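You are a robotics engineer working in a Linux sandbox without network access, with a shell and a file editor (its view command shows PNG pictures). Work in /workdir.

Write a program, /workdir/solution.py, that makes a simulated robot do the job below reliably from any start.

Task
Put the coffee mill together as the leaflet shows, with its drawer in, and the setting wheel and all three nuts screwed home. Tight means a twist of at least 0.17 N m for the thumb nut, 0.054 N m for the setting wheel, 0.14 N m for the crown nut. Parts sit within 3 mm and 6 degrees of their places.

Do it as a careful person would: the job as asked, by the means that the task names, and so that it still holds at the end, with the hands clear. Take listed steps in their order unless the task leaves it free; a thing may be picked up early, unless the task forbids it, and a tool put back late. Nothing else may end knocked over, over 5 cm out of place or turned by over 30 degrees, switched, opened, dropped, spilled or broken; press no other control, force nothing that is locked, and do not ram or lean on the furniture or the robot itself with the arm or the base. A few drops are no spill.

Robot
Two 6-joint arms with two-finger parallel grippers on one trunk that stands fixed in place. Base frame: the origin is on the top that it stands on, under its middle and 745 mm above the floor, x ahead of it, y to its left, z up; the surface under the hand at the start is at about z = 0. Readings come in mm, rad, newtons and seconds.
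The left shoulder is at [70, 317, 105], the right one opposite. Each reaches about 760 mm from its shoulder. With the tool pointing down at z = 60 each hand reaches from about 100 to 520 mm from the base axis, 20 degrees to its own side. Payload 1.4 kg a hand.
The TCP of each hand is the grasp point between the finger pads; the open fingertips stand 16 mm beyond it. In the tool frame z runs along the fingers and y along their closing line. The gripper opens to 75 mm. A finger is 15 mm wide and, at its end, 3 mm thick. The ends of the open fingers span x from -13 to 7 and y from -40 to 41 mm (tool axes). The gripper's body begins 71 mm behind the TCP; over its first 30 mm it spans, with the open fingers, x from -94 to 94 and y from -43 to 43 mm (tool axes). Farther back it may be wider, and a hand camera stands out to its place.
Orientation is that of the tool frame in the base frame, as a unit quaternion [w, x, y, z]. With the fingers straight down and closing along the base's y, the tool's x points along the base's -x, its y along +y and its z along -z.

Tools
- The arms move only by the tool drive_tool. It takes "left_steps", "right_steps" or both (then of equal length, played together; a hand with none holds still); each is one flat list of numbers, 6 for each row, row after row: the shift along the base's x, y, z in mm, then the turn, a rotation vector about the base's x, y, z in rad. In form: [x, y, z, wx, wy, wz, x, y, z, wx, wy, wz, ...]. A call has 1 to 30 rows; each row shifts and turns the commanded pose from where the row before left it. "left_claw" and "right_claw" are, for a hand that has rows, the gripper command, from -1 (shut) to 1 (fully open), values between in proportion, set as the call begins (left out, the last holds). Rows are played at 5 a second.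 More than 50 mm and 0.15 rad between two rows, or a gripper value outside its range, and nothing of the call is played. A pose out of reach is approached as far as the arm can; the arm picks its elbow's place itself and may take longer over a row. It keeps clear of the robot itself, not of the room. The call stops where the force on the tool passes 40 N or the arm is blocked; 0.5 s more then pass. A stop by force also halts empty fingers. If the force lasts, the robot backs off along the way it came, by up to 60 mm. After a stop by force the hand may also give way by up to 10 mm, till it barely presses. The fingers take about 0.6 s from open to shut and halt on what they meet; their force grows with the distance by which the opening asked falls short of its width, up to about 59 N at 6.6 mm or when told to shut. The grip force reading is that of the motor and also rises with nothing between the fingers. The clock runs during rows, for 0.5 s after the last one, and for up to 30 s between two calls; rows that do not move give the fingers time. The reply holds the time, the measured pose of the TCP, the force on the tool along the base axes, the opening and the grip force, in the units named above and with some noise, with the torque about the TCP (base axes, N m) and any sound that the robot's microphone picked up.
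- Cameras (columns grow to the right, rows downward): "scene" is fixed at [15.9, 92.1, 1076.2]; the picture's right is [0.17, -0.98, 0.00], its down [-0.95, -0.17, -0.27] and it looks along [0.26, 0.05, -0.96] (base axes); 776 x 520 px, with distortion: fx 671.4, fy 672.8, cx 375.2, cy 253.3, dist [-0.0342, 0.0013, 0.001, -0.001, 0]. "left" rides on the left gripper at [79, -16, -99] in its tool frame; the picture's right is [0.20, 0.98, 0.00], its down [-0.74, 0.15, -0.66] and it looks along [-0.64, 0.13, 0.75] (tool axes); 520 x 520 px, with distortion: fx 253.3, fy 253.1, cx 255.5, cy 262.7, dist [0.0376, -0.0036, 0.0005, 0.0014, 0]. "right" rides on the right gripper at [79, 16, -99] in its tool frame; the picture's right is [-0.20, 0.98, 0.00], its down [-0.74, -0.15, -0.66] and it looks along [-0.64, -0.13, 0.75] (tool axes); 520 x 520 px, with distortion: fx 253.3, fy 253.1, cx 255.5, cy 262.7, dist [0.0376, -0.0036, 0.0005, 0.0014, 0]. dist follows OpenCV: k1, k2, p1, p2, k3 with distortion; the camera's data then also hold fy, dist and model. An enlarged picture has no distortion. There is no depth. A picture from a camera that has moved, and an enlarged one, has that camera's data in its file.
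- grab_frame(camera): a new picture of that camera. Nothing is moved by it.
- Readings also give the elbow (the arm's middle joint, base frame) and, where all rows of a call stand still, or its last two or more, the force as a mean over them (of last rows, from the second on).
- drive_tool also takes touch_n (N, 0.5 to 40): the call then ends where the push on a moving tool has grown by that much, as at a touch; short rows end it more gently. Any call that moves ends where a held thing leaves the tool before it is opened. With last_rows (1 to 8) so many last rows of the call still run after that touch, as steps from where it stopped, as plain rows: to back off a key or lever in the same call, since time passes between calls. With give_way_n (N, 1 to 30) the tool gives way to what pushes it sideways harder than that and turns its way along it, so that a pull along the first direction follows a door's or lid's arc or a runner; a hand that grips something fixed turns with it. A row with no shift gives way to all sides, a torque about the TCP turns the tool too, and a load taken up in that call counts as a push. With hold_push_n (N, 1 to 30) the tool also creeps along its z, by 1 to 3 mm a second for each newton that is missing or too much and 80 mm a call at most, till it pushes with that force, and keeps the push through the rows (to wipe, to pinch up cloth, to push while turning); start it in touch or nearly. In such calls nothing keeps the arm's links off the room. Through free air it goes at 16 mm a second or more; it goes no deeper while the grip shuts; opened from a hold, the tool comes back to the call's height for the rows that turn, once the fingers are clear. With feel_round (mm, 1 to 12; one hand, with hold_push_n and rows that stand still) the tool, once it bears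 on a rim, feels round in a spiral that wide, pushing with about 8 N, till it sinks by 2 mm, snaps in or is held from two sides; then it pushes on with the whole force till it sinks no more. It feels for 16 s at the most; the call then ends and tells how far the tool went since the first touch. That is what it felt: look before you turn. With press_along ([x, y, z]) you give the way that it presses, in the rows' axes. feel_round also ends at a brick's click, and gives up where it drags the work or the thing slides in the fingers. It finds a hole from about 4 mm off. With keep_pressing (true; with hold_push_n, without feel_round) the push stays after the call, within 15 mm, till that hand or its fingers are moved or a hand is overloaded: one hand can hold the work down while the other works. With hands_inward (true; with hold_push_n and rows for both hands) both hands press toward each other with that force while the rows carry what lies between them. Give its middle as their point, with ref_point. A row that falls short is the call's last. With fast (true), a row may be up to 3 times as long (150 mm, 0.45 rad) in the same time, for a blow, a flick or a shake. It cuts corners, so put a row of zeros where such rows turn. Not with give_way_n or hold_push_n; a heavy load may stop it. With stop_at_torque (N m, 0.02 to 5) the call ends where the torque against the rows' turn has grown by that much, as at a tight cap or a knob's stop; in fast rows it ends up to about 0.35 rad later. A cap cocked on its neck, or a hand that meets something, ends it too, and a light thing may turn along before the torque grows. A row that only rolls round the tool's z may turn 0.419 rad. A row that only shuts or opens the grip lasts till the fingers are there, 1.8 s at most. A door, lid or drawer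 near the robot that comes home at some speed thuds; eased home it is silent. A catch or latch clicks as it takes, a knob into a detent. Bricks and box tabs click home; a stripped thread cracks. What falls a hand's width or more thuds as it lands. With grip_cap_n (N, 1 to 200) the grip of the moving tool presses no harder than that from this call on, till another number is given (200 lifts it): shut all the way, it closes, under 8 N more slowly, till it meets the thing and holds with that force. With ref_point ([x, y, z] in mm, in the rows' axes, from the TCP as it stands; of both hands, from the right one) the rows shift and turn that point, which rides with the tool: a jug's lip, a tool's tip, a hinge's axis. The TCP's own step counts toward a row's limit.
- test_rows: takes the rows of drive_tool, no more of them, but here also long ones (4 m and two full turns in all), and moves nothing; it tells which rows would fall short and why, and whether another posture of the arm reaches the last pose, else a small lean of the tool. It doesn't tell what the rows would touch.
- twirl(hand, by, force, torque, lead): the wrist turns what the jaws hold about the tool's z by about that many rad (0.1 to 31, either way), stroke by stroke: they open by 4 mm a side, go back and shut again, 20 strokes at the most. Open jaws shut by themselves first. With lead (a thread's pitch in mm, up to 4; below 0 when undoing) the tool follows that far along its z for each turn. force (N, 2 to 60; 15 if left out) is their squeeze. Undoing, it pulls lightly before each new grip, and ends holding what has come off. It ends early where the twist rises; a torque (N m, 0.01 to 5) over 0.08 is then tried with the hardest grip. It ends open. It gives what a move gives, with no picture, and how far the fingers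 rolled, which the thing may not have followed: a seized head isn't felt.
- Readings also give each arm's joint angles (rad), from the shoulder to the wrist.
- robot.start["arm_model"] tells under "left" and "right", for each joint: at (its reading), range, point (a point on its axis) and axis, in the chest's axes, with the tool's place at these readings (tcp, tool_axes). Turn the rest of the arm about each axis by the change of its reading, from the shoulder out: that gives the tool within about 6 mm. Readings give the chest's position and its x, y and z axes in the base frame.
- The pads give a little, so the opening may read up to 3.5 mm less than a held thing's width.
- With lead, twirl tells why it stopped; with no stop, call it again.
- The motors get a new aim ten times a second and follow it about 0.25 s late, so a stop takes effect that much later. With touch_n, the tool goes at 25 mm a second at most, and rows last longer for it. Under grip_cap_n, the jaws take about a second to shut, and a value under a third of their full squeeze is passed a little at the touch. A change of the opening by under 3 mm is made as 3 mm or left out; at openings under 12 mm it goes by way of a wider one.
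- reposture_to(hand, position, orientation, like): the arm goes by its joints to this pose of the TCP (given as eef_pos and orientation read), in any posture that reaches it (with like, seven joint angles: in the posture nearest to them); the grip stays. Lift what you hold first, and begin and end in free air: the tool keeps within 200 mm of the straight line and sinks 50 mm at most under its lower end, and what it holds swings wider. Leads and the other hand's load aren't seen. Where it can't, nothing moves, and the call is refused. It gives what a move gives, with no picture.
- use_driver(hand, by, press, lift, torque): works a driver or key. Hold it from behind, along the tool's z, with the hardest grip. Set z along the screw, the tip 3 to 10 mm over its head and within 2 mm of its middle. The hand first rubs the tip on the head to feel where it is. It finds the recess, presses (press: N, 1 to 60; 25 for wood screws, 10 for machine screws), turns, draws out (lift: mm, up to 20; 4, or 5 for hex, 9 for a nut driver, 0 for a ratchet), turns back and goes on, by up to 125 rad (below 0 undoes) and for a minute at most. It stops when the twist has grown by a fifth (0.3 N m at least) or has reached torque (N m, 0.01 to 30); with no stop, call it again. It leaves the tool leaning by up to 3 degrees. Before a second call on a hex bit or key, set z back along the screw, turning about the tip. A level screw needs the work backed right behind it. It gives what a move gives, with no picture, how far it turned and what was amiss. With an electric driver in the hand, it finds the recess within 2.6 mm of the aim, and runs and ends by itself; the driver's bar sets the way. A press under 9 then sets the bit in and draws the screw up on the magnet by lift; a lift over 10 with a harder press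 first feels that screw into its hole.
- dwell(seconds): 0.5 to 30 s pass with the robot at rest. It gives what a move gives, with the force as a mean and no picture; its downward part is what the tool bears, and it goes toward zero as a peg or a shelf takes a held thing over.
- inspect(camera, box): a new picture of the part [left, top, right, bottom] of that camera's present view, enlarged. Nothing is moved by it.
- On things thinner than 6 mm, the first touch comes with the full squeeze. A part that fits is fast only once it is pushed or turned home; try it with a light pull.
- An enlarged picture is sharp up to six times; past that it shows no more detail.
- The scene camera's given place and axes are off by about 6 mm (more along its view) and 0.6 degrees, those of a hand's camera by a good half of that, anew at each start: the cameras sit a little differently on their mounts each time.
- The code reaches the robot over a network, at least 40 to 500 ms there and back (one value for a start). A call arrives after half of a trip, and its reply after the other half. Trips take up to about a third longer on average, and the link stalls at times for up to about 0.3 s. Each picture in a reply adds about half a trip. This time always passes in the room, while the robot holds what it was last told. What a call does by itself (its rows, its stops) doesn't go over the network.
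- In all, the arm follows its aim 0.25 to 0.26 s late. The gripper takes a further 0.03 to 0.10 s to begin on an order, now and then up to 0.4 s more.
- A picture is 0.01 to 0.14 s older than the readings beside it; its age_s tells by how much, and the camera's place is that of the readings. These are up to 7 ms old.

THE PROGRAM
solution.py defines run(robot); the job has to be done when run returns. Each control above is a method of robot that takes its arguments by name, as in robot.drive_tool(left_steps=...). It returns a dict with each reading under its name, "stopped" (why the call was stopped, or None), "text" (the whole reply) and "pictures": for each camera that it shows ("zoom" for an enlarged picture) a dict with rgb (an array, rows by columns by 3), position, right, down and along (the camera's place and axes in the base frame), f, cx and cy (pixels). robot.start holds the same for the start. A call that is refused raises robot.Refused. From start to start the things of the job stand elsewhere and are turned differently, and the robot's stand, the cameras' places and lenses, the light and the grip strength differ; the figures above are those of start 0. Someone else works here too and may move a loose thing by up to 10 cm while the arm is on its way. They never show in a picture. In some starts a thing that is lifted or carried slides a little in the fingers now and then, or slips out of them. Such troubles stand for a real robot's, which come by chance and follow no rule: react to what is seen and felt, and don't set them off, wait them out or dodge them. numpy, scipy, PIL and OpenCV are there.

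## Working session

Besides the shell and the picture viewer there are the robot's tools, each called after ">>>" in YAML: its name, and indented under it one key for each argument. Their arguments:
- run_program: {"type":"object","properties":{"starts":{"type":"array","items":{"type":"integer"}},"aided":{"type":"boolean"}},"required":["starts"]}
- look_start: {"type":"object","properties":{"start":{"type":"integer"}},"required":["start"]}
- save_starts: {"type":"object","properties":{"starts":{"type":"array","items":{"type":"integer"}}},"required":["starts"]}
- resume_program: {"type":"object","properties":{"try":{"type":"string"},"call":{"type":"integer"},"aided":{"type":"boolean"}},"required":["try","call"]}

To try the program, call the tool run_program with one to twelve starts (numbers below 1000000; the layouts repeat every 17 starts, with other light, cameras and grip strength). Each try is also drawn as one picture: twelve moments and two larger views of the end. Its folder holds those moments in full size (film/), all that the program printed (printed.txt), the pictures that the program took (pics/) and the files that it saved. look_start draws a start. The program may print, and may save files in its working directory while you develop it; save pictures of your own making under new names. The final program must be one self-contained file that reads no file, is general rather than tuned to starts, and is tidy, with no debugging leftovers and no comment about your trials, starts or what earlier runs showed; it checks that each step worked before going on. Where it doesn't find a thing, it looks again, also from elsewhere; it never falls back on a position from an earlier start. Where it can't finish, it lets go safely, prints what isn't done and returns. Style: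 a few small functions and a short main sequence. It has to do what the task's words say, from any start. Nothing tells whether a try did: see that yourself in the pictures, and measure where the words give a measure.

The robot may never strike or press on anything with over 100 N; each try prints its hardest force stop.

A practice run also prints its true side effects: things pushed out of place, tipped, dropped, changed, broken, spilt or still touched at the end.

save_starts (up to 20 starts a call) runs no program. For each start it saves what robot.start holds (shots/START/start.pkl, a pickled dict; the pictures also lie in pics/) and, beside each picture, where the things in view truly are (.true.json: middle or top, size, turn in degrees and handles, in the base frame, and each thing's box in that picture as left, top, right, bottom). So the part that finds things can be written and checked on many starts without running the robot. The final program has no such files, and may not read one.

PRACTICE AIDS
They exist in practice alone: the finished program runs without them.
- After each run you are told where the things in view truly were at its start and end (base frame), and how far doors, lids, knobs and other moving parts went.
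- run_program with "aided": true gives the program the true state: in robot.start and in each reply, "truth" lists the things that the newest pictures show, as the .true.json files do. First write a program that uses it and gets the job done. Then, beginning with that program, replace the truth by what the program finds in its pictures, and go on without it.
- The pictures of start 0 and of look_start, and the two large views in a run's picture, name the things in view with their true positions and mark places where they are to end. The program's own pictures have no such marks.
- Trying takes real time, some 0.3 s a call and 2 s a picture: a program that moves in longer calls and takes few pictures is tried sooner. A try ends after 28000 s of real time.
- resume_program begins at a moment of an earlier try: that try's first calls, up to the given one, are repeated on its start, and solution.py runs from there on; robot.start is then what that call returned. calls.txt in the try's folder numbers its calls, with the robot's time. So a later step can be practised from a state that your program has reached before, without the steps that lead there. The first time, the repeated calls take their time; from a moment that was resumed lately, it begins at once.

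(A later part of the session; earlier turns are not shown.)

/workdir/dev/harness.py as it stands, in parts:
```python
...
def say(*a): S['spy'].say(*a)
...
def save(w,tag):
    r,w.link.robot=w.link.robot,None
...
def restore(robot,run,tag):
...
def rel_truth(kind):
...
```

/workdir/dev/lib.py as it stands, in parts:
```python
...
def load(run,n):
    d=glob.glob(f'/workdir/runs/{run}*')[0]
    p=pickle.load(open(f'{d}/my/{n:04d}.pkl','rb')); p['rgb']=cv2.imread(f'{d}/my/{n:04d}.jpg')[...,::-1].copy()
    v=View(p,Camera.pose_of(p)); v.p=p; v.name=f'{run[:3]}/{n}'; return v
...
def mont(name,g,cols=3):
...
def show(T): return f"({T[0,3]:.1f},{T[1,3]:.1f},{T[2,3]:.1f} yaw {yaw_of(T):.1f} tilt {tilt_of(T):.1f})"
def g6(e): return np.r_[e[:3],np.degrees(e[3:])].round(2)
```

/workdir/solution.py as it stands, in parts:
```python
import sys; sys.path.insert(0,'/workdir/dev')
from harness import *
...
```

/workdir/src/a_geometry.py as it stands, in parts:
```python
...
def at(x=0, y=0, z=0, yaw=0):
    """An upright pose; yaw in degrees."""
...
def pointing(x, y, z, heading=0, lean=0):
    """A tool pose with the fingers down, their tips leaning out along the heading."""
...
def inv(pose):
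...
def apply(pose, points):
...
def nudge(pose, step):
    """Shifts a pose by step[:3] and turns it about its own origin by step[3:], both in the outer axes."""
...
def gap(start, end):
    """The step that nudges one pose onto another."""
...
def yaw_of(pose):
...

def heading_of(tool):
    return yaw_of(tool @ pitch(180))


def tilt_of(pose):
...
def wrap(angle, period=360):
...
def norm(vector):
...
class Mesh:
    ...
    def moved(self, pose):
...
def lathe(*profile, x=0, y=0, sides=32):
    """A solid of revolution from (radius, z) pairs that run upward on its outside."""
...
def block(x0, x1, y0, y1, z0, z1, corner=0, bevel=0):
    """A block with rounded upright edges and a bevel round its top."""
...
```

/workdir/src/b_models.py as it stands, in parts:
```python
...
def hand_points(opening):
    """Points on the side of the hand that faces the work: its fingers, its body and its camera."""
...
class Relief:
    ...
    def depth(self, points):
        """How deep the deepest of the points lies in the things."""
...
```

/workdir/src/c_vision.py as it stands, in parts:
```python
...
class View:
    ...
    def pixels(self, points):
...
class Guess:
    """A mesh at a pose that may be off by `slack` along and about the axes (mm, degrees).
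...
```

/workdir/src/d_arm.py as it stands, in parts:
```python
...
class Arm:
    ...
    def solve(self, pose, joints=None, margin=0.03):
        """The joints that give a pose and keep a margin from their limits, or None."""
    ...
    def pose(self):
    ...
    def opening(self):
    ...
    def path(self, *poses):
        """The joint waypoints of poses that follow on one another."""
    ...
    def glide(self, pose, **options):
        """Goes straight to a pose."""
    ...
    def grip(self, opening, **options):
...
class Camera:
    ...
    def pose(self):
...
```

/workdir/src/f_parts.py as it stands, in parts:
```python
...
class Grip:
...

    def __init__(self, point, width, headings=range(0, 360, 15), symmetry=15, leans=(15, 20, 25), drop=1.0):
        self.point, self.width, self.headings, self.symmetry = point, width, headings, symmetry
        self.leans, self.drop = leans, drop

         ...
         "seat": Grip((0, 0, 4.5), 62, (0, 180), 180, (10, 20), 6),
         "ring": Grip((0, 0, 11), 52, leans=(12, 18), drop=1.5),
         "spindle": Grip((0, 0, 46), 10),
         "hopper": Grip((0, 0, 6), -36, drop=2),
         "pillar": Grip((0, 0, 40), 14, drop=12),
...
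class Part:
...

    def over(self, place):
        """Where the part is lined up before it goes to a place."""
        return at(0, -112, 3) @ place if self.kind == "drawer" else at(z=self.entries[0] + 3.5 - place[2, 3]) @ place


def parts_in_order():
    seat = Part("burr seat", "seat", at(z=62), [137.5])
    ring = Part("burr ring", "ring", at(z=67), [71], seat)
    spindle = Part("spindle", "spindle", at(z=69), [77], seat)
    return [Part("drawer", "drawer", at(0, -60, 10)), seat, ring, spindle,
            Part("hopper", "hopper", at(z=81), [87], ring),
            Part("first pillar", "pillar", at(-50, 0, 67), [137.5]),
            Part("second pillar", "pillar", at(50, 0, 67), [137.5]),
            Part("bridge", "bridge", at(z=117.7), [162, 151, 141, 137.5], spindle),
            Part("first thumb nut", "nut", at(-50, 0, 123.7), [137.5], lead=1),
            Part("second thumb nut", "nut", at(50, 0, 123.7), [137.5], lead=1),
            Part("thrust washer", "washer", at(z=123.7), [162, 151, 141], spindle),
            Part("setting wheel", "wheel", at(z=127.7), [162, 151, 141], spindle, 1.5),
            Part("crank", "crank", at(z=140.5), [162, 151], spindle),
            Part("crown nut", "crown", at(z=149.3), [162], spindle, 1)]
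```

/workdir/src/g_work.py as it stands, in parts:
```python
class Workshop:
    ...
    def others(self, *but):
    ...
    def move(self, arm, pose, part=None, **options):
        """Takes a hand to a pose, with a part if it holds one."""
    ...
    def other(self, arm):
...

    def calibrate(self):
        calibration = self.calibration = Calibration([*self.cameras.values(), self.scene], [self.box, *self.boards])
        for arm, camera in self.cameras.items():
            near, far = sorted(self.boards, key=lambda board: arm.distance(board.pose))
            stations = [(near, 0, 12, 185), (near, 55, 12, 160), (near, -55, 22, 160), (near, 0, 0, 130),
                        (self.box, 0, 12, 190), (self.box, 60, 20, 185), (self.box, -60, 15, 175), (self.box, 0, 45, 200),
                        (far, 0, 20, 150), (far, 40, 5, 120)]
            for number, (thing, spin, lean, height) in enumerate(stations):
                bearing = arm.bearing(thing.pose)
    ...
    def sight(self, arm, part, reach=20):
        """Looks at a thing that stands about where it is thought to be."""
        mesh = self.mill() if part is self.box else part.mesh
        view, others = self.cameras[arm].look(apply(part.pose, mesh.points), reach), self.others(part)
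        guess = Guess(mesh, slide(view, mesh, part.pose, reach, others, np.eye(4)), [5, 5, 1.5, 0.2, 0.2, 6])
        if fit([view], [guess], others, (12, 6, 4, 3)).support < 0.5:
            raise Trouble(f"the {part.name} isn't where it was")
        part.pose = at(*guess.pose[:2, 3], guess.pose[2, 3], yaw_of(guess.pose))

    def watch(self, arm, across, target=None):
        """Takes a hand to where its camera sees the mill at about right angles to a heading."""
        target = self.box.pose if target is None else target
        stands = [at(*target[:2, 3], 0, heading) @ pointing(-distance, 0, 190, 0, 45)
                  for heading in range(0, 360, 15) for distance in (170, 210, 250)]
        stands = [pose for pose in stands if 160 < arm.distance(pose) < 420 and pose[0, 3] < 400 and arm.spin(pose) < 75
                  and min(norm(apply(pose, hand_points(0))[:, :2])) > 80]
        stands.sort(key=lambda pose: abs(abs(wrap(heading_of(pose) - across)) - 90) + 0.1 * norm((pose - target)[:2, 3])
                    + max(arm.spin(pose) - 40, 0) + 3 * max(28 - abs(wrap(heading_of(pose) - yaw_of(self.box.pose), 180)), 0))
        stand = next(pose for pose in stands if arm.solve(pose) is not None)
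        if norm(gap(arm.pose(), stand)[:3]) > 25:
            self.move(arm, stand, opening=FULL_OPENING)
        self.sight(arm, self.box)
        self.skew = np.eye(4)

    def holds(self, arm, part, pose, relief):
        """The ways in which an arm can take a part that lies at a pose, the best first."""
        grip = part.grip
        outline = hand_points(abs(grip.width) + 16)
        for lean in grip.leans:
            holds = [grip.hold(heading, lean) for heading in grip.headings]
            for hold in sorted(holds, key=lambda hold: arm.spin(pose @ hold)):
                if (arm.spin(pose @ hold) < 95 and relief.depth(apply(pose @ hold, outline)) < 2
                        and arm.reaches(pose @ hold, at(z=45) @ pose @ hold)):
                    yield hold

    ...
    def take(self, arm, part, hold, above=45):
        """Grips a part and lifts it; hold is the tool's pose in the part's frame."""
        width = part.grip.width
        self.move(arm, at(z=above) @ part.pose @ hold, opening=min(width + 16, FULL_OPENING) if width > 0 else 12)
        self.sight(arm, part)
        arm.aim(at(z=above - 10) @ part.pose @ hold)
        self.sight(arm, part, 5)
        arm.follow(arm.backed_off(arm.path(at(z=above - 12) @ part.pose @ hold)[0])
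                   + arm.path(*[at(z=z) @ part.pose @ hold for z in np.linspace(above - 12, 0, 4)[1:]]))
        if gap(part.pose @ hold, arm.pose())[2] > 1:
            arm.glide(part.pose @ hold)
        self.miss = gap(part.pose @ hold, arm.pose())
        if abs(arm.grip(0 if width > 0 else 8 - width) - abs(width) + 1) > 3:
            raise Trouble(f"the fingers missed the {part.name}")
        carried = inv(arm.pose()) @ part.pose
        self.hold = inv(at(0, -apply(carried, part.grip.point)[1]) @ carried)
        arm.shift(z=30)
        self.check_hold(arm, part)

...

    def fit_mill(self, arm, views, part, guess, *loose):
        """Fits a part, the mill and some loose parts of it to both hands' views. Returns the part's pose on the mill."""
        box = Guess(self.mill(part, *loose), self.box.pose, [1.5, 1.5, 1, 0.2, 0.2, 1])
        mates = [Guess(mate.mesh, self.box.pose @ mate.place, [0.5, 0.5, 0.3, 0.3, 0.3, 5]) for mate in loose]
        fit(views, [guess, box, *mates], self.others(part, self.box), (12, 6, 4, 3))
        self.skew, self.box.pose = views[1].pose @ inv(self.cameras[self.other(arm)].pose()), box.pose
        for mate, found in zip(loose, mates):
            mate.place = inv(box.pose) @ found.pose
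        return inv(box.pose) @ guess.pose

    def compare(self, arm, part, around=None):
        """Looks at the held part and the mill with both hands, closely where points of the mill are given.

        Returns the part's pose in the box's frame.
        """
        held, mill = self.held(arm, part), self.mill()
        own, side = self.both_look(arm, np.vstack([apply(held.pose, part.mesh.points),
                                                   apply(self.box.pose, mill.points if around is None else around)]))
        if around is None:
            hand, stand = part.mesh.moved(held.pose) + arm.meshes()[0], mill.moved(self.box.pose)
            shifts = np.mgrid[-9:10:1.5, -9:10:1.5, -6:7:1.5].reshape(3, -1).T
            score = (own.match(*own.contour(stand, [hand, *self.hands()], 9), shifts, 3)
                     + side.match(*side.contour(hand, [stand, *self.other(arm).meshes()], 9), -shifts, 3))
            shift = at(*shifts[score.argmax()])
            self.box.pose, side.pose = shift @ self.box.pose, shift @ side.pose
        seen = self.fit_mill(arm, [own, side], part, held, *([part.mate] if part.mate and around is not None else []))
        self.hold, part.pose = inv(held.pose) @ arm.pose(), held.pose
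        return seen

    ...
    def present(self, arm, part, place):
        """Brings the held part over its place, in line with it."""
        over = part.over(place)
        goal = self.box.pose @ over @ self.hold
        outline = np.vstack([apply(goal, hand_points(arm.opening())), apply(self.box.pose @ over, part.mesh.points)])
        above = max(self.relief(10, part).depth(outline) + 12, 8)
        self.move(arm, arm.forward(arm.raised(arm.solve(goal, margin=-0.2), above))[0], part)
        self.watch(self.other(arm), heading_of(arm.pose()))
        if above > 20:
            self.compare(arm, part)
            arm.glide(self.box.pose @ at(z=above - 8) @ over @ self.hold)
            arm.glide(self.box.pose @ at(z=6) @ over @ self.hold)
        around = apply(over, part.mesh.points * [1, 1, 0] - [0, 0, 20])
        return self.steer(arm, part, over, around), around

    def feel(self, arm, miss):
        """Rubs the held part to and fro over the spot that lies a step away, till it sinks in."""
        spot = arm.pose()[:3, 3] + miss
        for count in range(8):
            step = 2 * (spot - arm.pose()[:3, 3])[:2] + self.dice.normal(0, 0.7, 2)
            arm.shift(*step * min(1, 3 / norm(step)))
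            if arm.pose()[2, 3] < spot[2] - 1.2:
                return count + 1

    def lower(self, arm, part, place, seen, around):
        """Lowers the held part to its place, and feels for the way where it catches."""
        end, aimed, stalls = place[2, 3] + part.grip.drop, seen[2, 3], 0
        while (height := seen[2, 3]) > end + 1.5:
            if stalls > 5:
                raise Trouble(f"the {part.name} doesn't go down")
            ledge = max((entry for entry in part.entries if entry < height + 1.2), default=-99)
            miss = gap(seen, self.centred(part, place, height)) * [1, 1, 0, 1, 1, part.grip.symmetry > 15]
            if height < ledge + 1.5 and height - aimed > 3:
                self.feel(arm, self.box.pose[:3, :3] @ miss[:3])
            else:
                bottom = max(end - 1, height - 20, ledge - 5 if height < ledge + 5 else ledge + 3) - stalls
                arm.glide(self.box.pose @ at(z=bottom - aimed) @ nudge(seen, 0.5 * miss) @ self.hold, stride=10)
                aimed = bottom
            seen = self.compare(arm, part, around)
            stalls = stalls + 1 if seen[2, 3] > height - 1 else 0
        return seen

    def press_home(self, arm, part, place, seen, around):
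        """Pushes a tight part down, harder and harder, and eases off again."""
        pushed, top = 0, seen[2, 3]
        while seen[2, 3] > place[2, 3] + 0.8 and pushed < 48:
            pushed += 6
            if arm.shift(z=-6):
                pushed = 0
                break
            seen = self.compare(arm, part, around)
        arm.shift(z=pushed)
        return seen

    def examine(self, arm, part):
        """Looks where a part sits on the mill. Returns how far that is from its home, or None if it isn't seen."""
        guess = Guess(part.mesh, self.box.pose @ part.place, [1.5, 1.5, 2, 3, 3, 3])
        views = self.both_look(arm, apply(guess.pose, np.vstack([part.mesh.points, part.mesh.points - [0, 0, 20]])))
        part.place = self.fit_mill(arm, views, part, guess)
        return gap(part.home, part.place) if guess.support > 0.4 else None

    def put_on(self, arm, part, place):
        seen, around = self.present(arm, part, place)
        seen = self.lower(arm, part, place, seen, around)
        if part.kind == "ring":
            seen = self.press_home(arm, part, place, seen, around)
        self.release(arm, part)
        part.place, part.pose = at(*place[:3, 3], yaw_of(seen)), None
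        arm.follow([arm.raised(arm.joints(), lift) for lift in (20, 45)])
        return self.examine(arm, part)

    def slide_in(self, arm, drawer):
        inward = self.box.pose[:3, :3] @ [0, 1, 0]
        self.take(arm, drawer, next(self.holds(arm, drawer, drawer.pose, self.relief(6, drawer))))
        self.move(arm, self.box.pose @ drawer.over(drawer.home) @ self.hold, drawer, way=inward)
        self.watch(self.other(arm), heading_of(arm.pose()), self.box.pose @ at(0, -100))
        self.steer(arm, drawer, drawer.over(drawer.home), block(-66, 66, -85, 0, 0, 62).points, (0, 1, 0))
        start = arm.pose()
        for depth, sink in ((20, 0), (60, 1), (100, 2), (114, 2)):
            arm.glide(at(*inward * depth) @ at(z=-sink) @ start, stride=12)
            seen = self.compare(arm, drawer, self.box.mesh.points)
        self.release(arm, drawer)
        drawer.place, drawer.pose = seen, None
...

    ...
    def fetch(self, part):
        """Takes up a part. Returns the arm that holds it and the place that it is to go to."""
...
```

View /workdir/v/a.png

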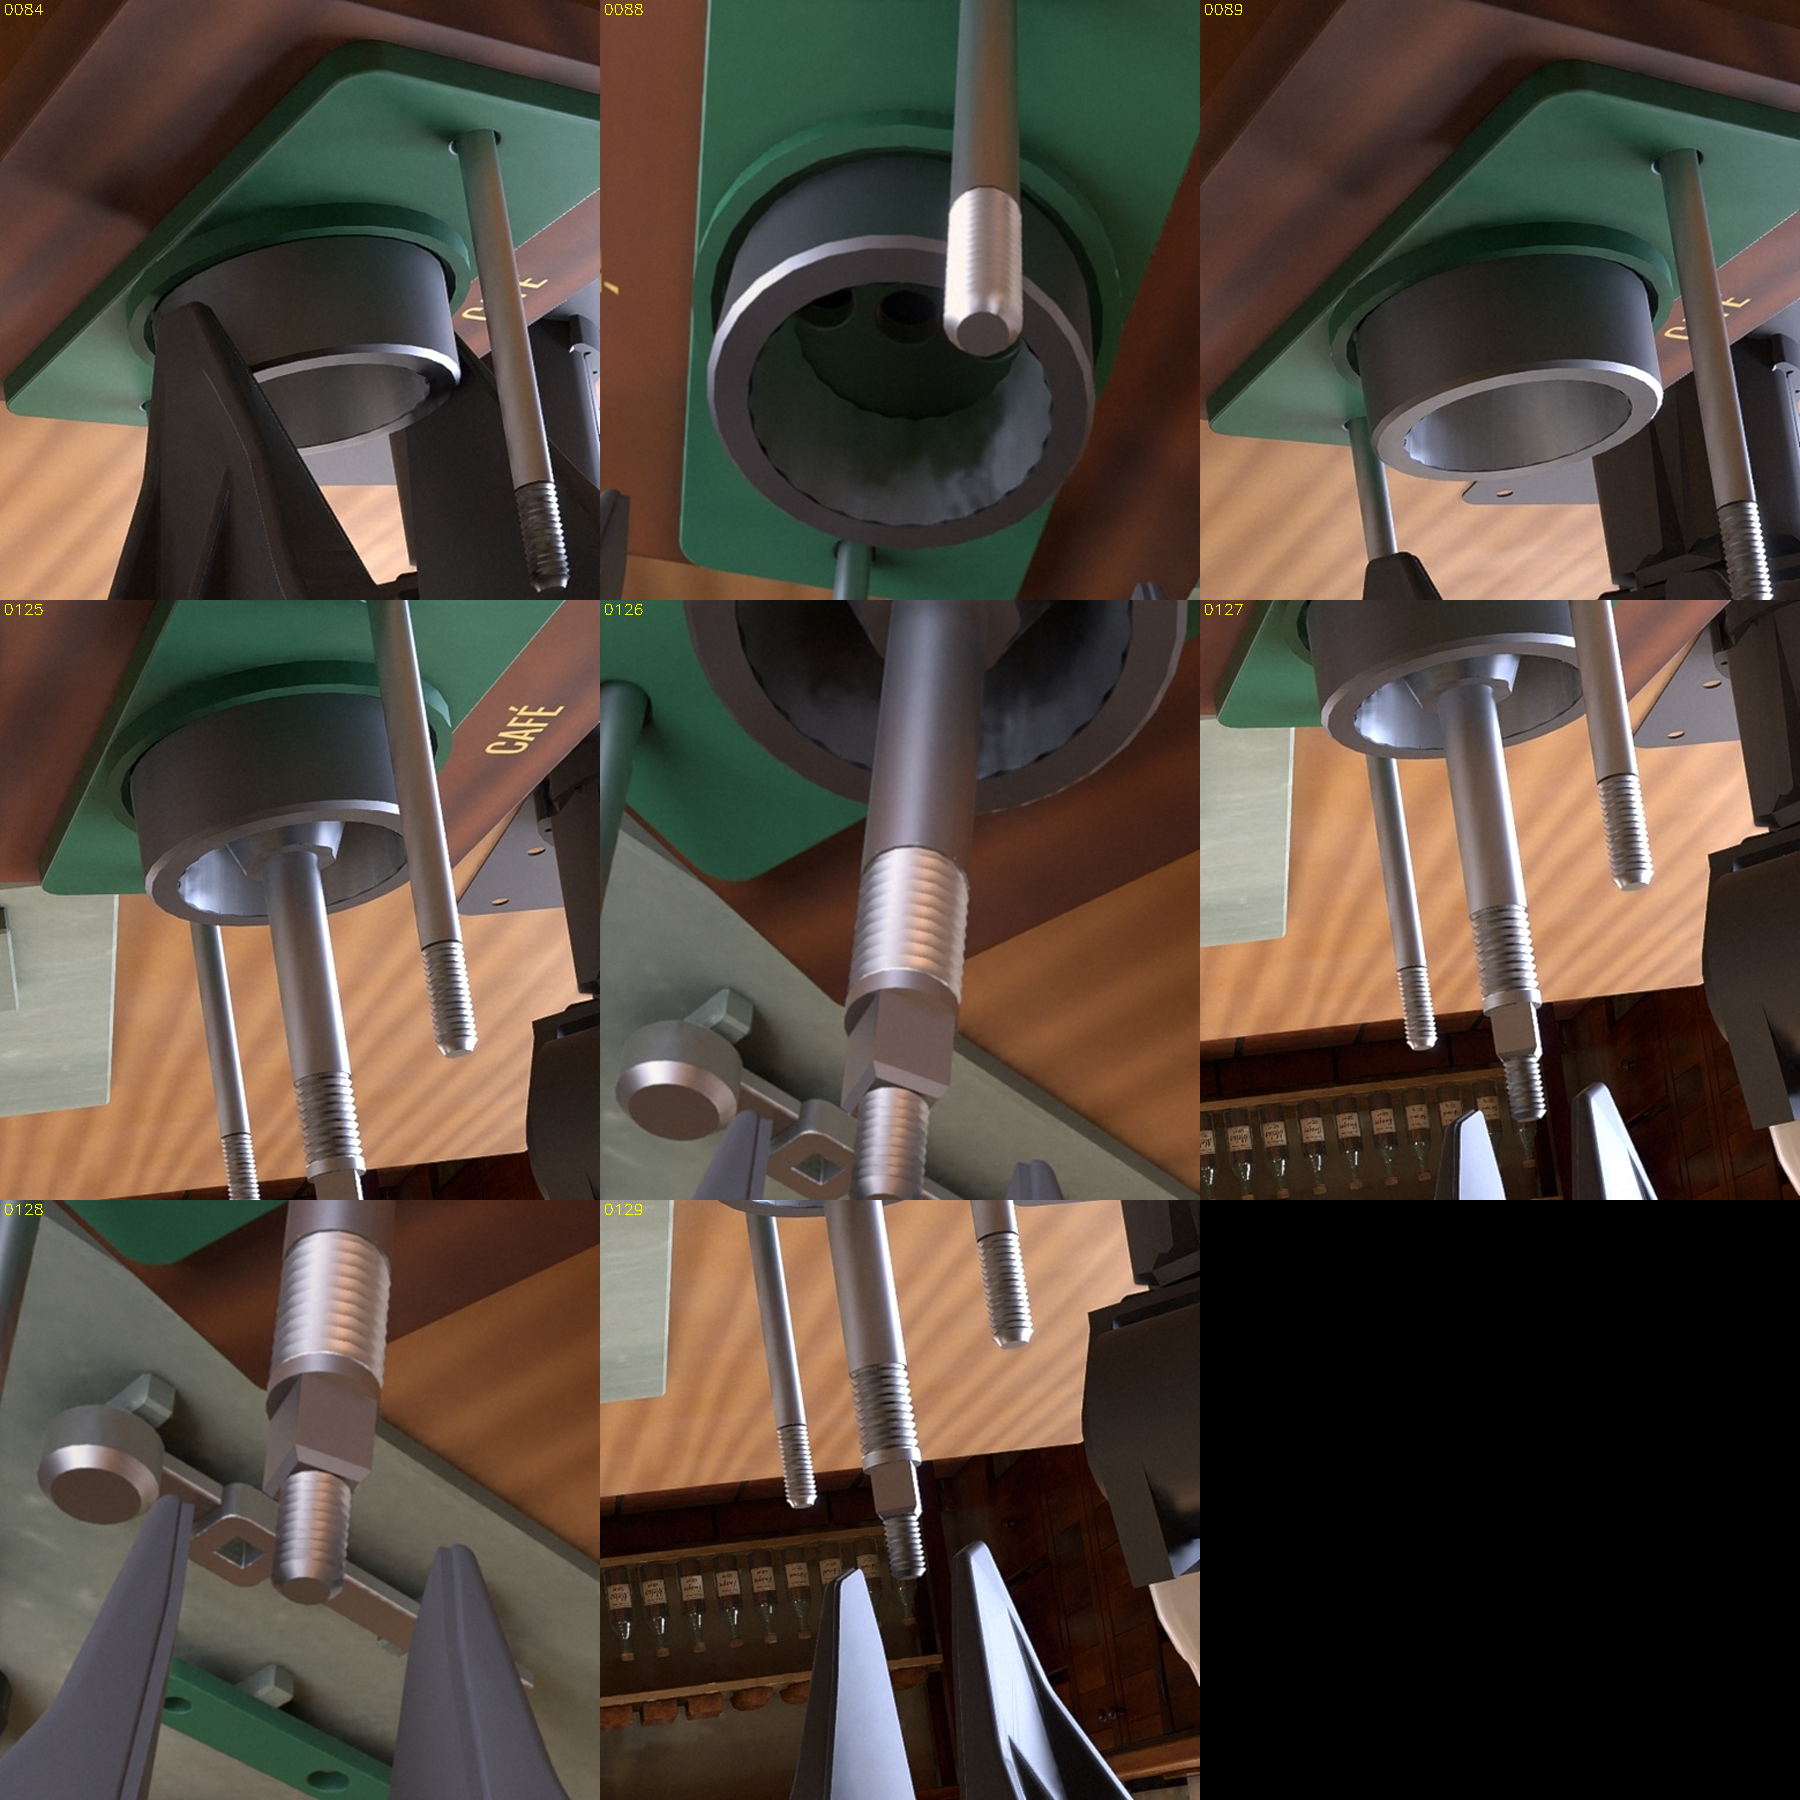

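```bash
cd /workdir; cat > dev/t.py <<'E'
import sys; sys.path.insert(0,'/workdir/dev')
from lib import *
def V(run,n):
    v=load(run,n); v.pose=pickle.load(open(glob.glob(f'runs/{run}*')[0]+f'/my/{n:04d}.pose','rb')); return v
own,side=V('024',122),V('024',123); s0=side.pose.copy()
mill=MESHES['box']+MESHES['seat'].moved(at(-.3,0,62))
g=Guess(mill,at(208,134.6,0,-100.2),[3,3,3,1,1,1]); o=[MESHES['ring'].moved(g.pose@at(z=68.5)),MESHES['spindle'].moved(g.pose@at(z=69))]
for k in range(2): fit([own,side],[g],o,(14,8,4,3))
print(show(g.pose),g.support); skew=side.pose@inv(s0)
ims=[]
for n,crop in ((127,(200,0,420,470)),(129,(200,60,420,350)),(126,(150,0,370,520)),(128,(150,0,370,400))):
    v=V('024',n)
    if n%2: v.pose=skew@v.pose
    S=3; x0,y0,x1,y1=crop; im=cv2.resize(v.rgb[y0:y1,x0:x1,::-1],None,fx=S,fy=S,interpolation=cv2.INTER_CUBIC)
    eye=apply(inv(g.pose),v.pose[:3,3]); d=eye[:2]/norm(eye[:2]); t=np.array([-d[1],d[0]])
    for z in list(range(84,92,2))+list(range(120,166,2)):
        r=8 if z<92 else 5 if z<141 else 3.5 if z<151 else 3
        for sg in (-1,1):
            a,b=(v.pixels(apply(g.pose,[[*(sg*t*rr+[-.3,0]),z] for rr in (r,r+2)]))-[x0,y0]+.5)*S
            cv2.line(im,tuple(a.astype(int)),tuple(b.astype(int)),(0,255,255) if z%10 else (0,0,255),1,cv2.LINE_AA)
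            if z%10==0: cv2.putText(im,str(z),tuple(b.astype(int)),0,.5,(0,0,255),1)
    ims.append(im[:1000] if n!=126 else im[560:])
ims[0]=ims[0][:1000]
mont('a',[ims[1],ims[3][:1000]],2)
E
OPENBLAS_NUM_THREADS=1 python3 dev/t.py
```

```text
(208.3,133.6,-0.9 yaw -100.5 tilt 0.5) 0.7944979543757859
```

View /workdir/v/a.png

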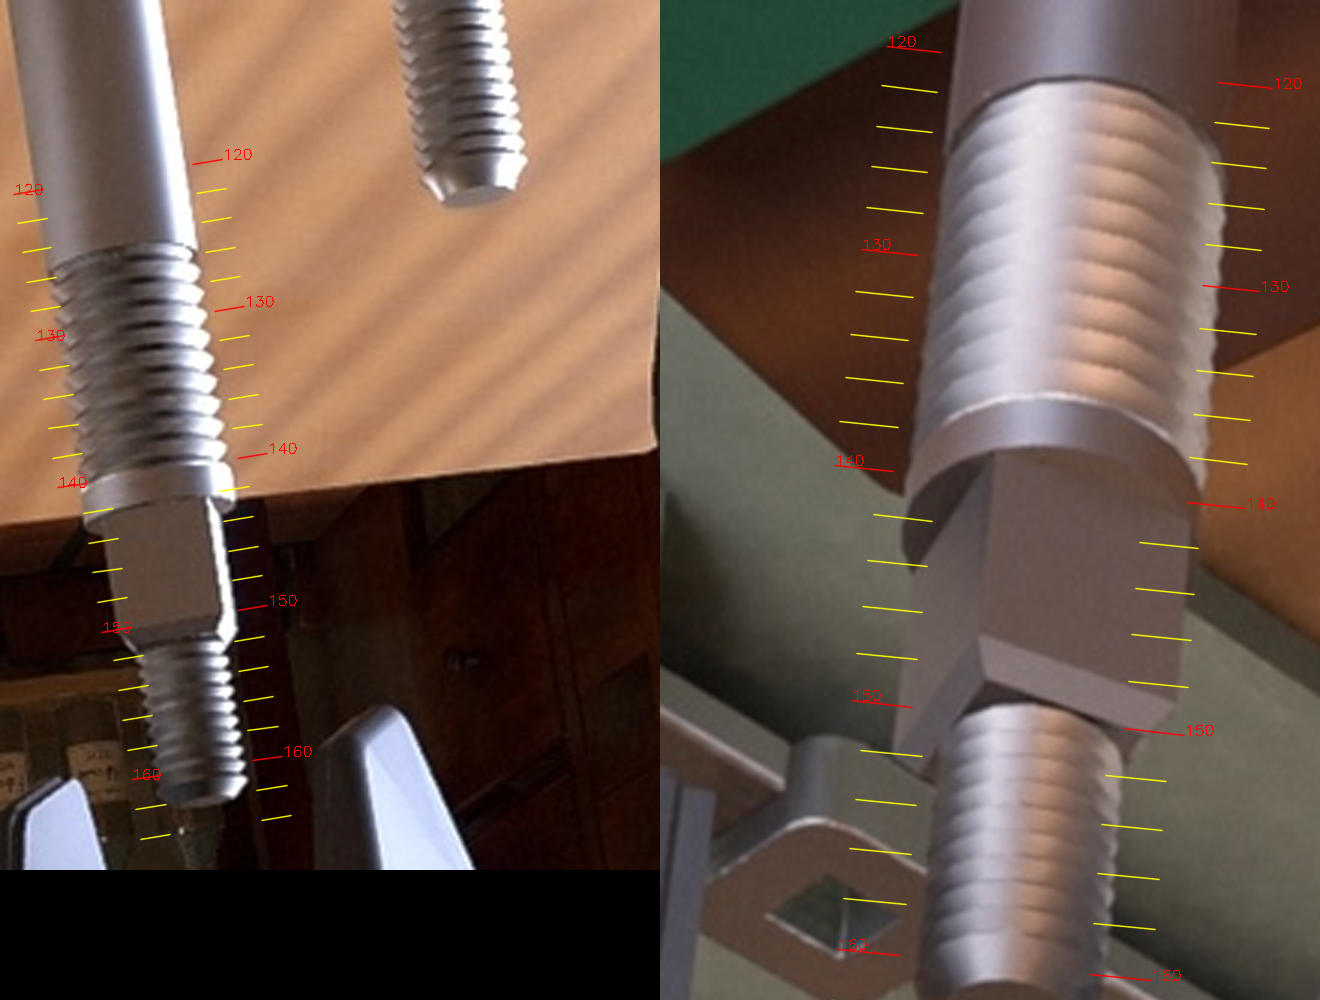

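```bash
cd /workdir; python3 - <<'E'
p='src/b_models.py'; s=open(p).read()
a=s.index('    "spindle":'); b=s.index('    "hopper":')
s=s[:a]+'''    "spindle": lathe((0, 0), (14.6, 0), (7.7, 19), (5, 19), (5, 56.2), (4.8, 56.2), (4.8, 71.3), (5, 71.3), (5, 73.4),
                     (0, 73.4), sides=24)
    + block(-3.5, 3.5, -3.5, 3.5, 73.4, 82.7, bevel=1) + lathe((2.8, 82), (2.8, 91.8), (2, 93), (0, 93), sides=16),
'''+s[b:]
open(p,'w').write(s)
p='src/f_parts.py'; s=open(p).read()
s=s.replace("[71], seat","[71, 69], seat").replace("151, 141","151.5, 142.4").replace("[162, 151]","[162, 151.5]").replace('at(z=140.5)','at(z=142.4)').replace('at(z=149.3)','at(z=151.4)')
s=s.replace('leans=(12, 18), drop=1.5)','leans=(12, 18), drop=-0.3)')
open(p,'w').write(s)
p='src/g_work.py'; s=open(p).read()
a=s.index("    def watch("); b=s.index("    def holds(")
s=s[:a]+'''    def watch(self, arm, target):
        """Takes a hand to where its camera sees a point of the mill at about right angles to the other hand's."""
        camera, worker = self.cameras[arm], self.other(arm)
        target, relief = apply(self.box.pose, target), self.relief(40)
        across = target - self.cameras[worker].pose()[:3, 3]
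        outline, busy, now = hand_points(FULL_OPENING), apply(worker.pose(), hand_points(FULL_OPENING)), arm.pose()

        def cost(stand):
            eye = stand @ camera.given
            ray = target - eye[:3, 3]
            heading, aside = np.degrees(np.arctan2(ray[1], ray[0])), np.degrees(np.arccos(ray @ eye[:3, 2] / norm(ray)))
            return (abs(abs(wrap(heading - np.degrees(np.arctan2(across[1], across[0])))) - 90) + 0.1 * norm(ray)
                    + 5 * max(aside - 28, 0) + 3 * max(28 - abs(wrap(heading - yaw_of(self.box.pose), 180)), 0)
                    + 0.1 * arm.spin(stand) + min(0.3 * norm((stand - now)[:3, 3]), 12))

        def is_free(stand):
            points = apply(stand, outline)
            return (relief.depth(points) < -15 and norm(points[:, None, :2] - busy[:, :2]).min() > 60
                    and norm(points[:, :2] - target[:2]).min() > 130 and arm.solve(stand) is not None)

        stands = [now] + [at(*arm.foot, 0, bearing) @ pointing(reach, 0, 190, spin, lean) for bearing in range(-110, 111, 10)
                          for reach in range(170, 421, 50) for spin in range(-90, 91, 15) for lean in (30, 45)]
        stand = next(filter(is_free, sorted(stands, key=cost)))
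        if stand is not now:
            self.move(arm, stand, opening=FULL_OPENING)
        self.sight(arm, self.box)
        self.skew = np.eye(4)

'''+s[b:]
s=s.replace("self.watch(self.other(arm), heading_of(arm.pose()))","self.watch(self.other(arm), over[:3, 3])")
s=s.replace("self.watch(self.other(arm), heading_of(arm.pose()), self.box.pose @ at(0, -100))","self.watch(self.other(arm), [0, -90, 40])")
a=s.index("    def fit_mill("); b=s.index("    def compare(")
s=s[:a]+'''    def fit_mill(self, arm, views, part, guess, *loose):
        """Fits a part, the mill and some loose parts of it to both hands' views. Returns the part's pose on the mill."""
        box = Guess(self.mill(part, *loose), self.box.pose, [1.5, 1.5, 1, 0.3, 0.3, 1])
        box.first = upright(box.pose)
        mates = [Guess(mate.mesh, self.box.pose @ mate.place, [0.5, 0.5, 1, 0.5, 0.5, 5]) for mate in loose]
        fit(views, [guess, box, *mates], self.others(part, self.box), (12, 6, 4, 3))
        self.skew, self.box.pose = views[1].pose @ inv(self.cameras[self.other(arm)].pose()), box.pose
        for mate, found in zip(loose, mates):
            mate.settle(inv(box.pose) @ found.pose)
        return inv(box.pose) @ guess.pose

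'''+s[b:]
a=s.index("    def feel("); b=s.index("    def lower(")
s=s[:a]+'''    def feel(self, arm, part, miss, twist):
        """Rubs the held part to and fro over the spot that lies a step away, and twists it, till it sinks in."""
        grasp = inv(self.hold)
        spot = (arm.pose() @ grasp)[:3, 3] + miss
        for count in range(7):
            held = arm.pose() @ grasp
            if held[2, 3] < spot[2] - 1.2:
                break
            step = (spot - held[:3, 3])[:2] + self.dice.normal(0, 0.5, 2)
            arm.glide(nudge(held, np.r_[step * min(1.5, 3 / norm(step)), 0, 0, 0, np.radians(twist)]) @ self.hold)

'''+s[b:]
s=s.replace("self.feel(arm, self.box.pose[:3, :3] @ miss[:3])","""feels += 1
                self.feel(arm, part, self.box.pose[:3, :3] @ miss[:3], part.grip.twist * (-1) ** feels)""")
s=s.replace("end, aimed, stalls = place[2, 3] + part.grip.drop, seen[2, 3], 0","end, aimed, stalls, feels = place[2, 3] + part.grip.drop, seen[2, 3], 0, 0")
s=s.replace("bottom = max(end - 1, height - 20, ledge - 5 if height < ledge + 5 else ledge + 3) - stalls","bottom = max(end - 2, height - 20, ledge - 5 if height < ledge + 5 else ledge + 3) - stalls")
a=s.index("    def press_home("); b=s.index("    def examine(")
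s=s[:a]+s[b:]
s=s.replace('''        if part.kind == "ring":
            seen = self.press_home(arm, part, place, seen, around)
''','')
s=s.replace('''        part.place = self.fit_mill(arm, views, part, guess)
        return gap(part.home, part.place) if guess.support > 0.4 else None''','''        seen = self.fit_mill(arm, views, part, guess)
        part.settle(seen)
        return gap(part.home, seen) if guess.support > 0.4 else None''')
s=s.replace("part.pose = at(*guess.pose[:2, 3], guess.pose[2, 3], yaw_of(guess.pose))","part.pose = upright(guess.pose)")
open(p,'w').write(s)
p='src/f_parts.py'; s=open(p).read()
s=s.replace('''    def over(self''','''    def settle(self, seen):
        """Takes note of where the part sits on the mill."""
        self.place = seen if self.kind == "spindle" or self.lead else at(*seen[:2, 3], self.home[2, 3], yaw_of(seen))

    def over(self''')
s=s.replace("drop=1.0):","drop=1.0, twist=0):").replace("self.leans, self.drop = leans, drop","self.leans, self.drop, self.twist = leans, drop, twist")
s=s.replace("drop=-0.3)","drop=-0.3, twist=4.5)").replace("-36, drop=2)","-36, drop=2, twist=4.5)")
open(p,'w').write(s)
p='src/a_geometry.py'; s=open(p).read()
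s=s.replace('''def heading_of(''','''def upright(pose):
    return at(*pose[:3, 3], yaw_of(pose))


def heading_of(''')
open(p,'w').write(s)
E
cat > solution.py <<'E'
import sys; sys.path.insert(0,'/workdir/dev')
from harness import *
def run(robot):
    w=restore(robot,'024_start9','burr_seat'); L,R=w.arms
    S['quiet']=('fit_mill','sight','check_hold','calibrate')
    for p in w.parts[2:8]:
        say('==',p.name)
        arm,place=w.fetch(p); say(arm.side,'miss',g6(w.miss),arm.opening(),round(heading_of(w.hold)),round(180-tilt_of(w.hold)))
        r=w.put_on(arm,p,place); say('put',r if r is None else g6(r),rel_truth(p.kind),show(w.box.pose))
        save(w,p.name.replace(' ','_'))
    p=w.parts[8]; arm,place=w.fetch(p); save(w,'nutheld')
E
```

```text
(no output)
```

>>> resume_program:
  try: "024_start9"
  call: 157
  aided: true

```text
start 9: the program crashed; ended at 422 s after 75 calls; force stops 0; side effects: cm spindle is still touched; picture: runs/025_start9/film.png
truly, at the start (base frame, mm): mill box middle [298.0, 214.0, 69.0], turned -80.0 degrees; grounds drawer middle [275.0, 508.0, 29.0], turned -87.0 degrees; burr seat middle [288.0, 375.0, 21.0], turned 3.0 degrees; burr ring middle [417.0, 449.0, 18.0], turned -87.0 degrees; burr spindle middle [426.0, 374.0, 64.0], turned -87.0 degrees; bean hopper middle [424.0, -169.0, 24.0], turned -89.0 degrees; brass pillar middle [417.0, 551.0, 33.0], turned -87.0 degrees; brass pillar middle [419.0, 506.0, 33.0], turned -87.0 degrees; bearing bridge middle [392.0, -79.0, 19.0], turned 1.0 degrees; thrust washer middle [257.0, -81.0, 18.0], turned -89.0 degrees; mill crank middle [330.0, -17.0, 34.0], turned 1.0 degrees; thumb nut middle [243.0, -142.0, 14.0], turned -89.0 degrees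; thumb nut middle [244.0, -197.0, 14.0], turned -89.0 degrees; setting wheel middle [308.0, -136.0, 13.0], turned -89.0 degrees; crown nut middle [309.0, -196.0, 17.0], turned -89.0 degrees; crank board middle [343.0, -105.0, 8.0], turned -89.0 degrees
truly, at the end (base frame, mm): mill box middle [199.0, 131.0, 69.0], turned -77.0 degrees; grounds drawer middle [186.0, 127.0, 31.0], turned -77.0 degrees; burr seat middle [208.0, 133.0, 67.0], turned -76.0 degrees; burr ring middle [208.0, 133.0, 77.0], turned 170.0 degrees; burr spindle middle [205.0, 134.0, 147.0], turned -161.0 degrees; bean hopper middle [424.0, -169.0, 24.0], turned -89.0 degrees; brass pillar middle [417.0, 552.0, 33.0], turned -87.0 degrees; brass pillar middle [419.0, 506.0, 33.0], turned -87.0 degrees; bearing bridge middle [392.0, -79.0, 19.0], turned 1.0 degrees; thrust washer middle [257.0, -81.0, 18.0], turned -89.0 degrees; mill crank middle [330.0, -17.0, 34.0], turned 1.0 degrees; thumb nut middle [243.0, -142.0, 14.0], turned -89.0 degrees; thumb nut middle [244.0, -197.0, 14.0], turned -89.0 degrees; setting wheel middle [308.0, -136.0, 13.0], turned -89.0 degrees; crown nut middle [309.0, -196.0, 17.0], turned -89.0 degrees; crank board middle [343.0, -105.0, 8.0], turned -89.0 degrees
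Traceback (most recent call last):
  File "solution.py", line 9, in run
    r=w.put_on(arm,p,place); say('put',r if r is None else g6(r),rel_truth(p.kind),show(w.box.pose))
  File "/workdir/src/g_work.py", line 284, in put_on
    seen, around = self.present(arm, part, place)
                   ~~~~~~~~~~~~^^^^^^^^^^^^^^^^^^
  File "/workdir/src/g_work.py", line 237, in present
    self.watch(self.other(arm), over[:3, 3])
    ~~~~~~~~~~^^^^^^^^^^^^^^^^^^^^^^^^^^^^^^
  File "/workdir/src/g_work.py", line 115, in watch
    self.sight(arm, self.box)
    ~~~~~~~~~~^^^^^^^^^^^^^^^
  File "/workdir/src/g_work.py", line 87, in sight
    raise Trouble(f"the {part.name} isn't where it was")
lib.Trouble: the box isn't where it was
```

```bash
cd /workdir; cut -c1-200 runs/025_start9/out.txt
```

```text
[0 t=322] == burr ring
[8 t=336] left miss [ 1.07 -0.54  0.65 -0.03  0.07  0.02] 49.9 106 11
[12 t=343]     seen (-2.79,2.28,89.2) yaw -104.8 tilt 1.0 [-0.26 -0.   62.06]
[15 t=347]     seen (-0.72,0.91,78.6) yaw -104.6 tilt 1.1 [-0.12  0.26 62.  ]
[18 t=350]     seen (0.31,0.87,73.5) yaw -104.5 tilt 0.6 [-0.21  0.25 62.  ]
[21 t=353]     seen (-0.78,1.06,75.2) yaw -104.7 tilt 0.1 [-0.31  0.18 62.  ]
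[24 t=356]     seen (-0.17,-1.16,74.8) yaw -104.7 tilt 0.2 [-0.28  0.21 62.  ]
[27 t=359]     seen (1.25,0.12,74.7) yaw -104.6 tilt 0.2 [-0.31  0.2  62.  ]
[30 t=362]     seen (-0.94,-0.82,74.2) yaw -104.5 tilt 0.1 [-0.27  0.23 62.  ]
[33 t=364]     seen (-1.16,2.31,75.6) yaw -104.4 tilt 0.2 [-0.32  0.15 62.  ]
[36 t=367]     seen (-0.83,-0.36,75.1) yaw -104.6 tilt 0.2 [-0.31  0.23 62.  ]
[39 t=370]     seen (1.17,0.98,73.6) yaw -104.3 tilt 0.2 [-0.33  0.19 62.  ]
[42 t=373]     seen (0.01,-0.10,69.8) yaw -104.2 tilt 0.3 [-0.19  0.01 62.  ]
[47 t=377]     seen (-0.00,0.37,68.3) yaw -117.3 tilt 0.3 [-0.23  0.68 62.  ]
[50 t=380]     seen (-0.06,0.37,68.3) yaw -117.4 tilt 0.3 [-0.23  0.71 62.  ]
[59 t=389]     seen (0.27,1.53,67.9) yaw -89.9 tilt 0.4 [-0.05  1.5  62.  ]
[63 t=393] put [ -0.08   1.47   0.01  -0.27  -0.04 -89.96] [([0.1, 0.7, 67.0], -113.0, 0, [67.0, 87.0])] (208.9,133.9,-0.8 yaw -100.3 tilt 0.2)
[63 t=393] saved burr_ring call 220
[63 t=393] == spindle
[72 t=408] left miss [ 0.41  1.2   1.29 -0.06 -0.45 -0.06] 9.0 104 17
[74 t=422]    >> drive_tool None the right forearm leant on something, up to 4 N
```

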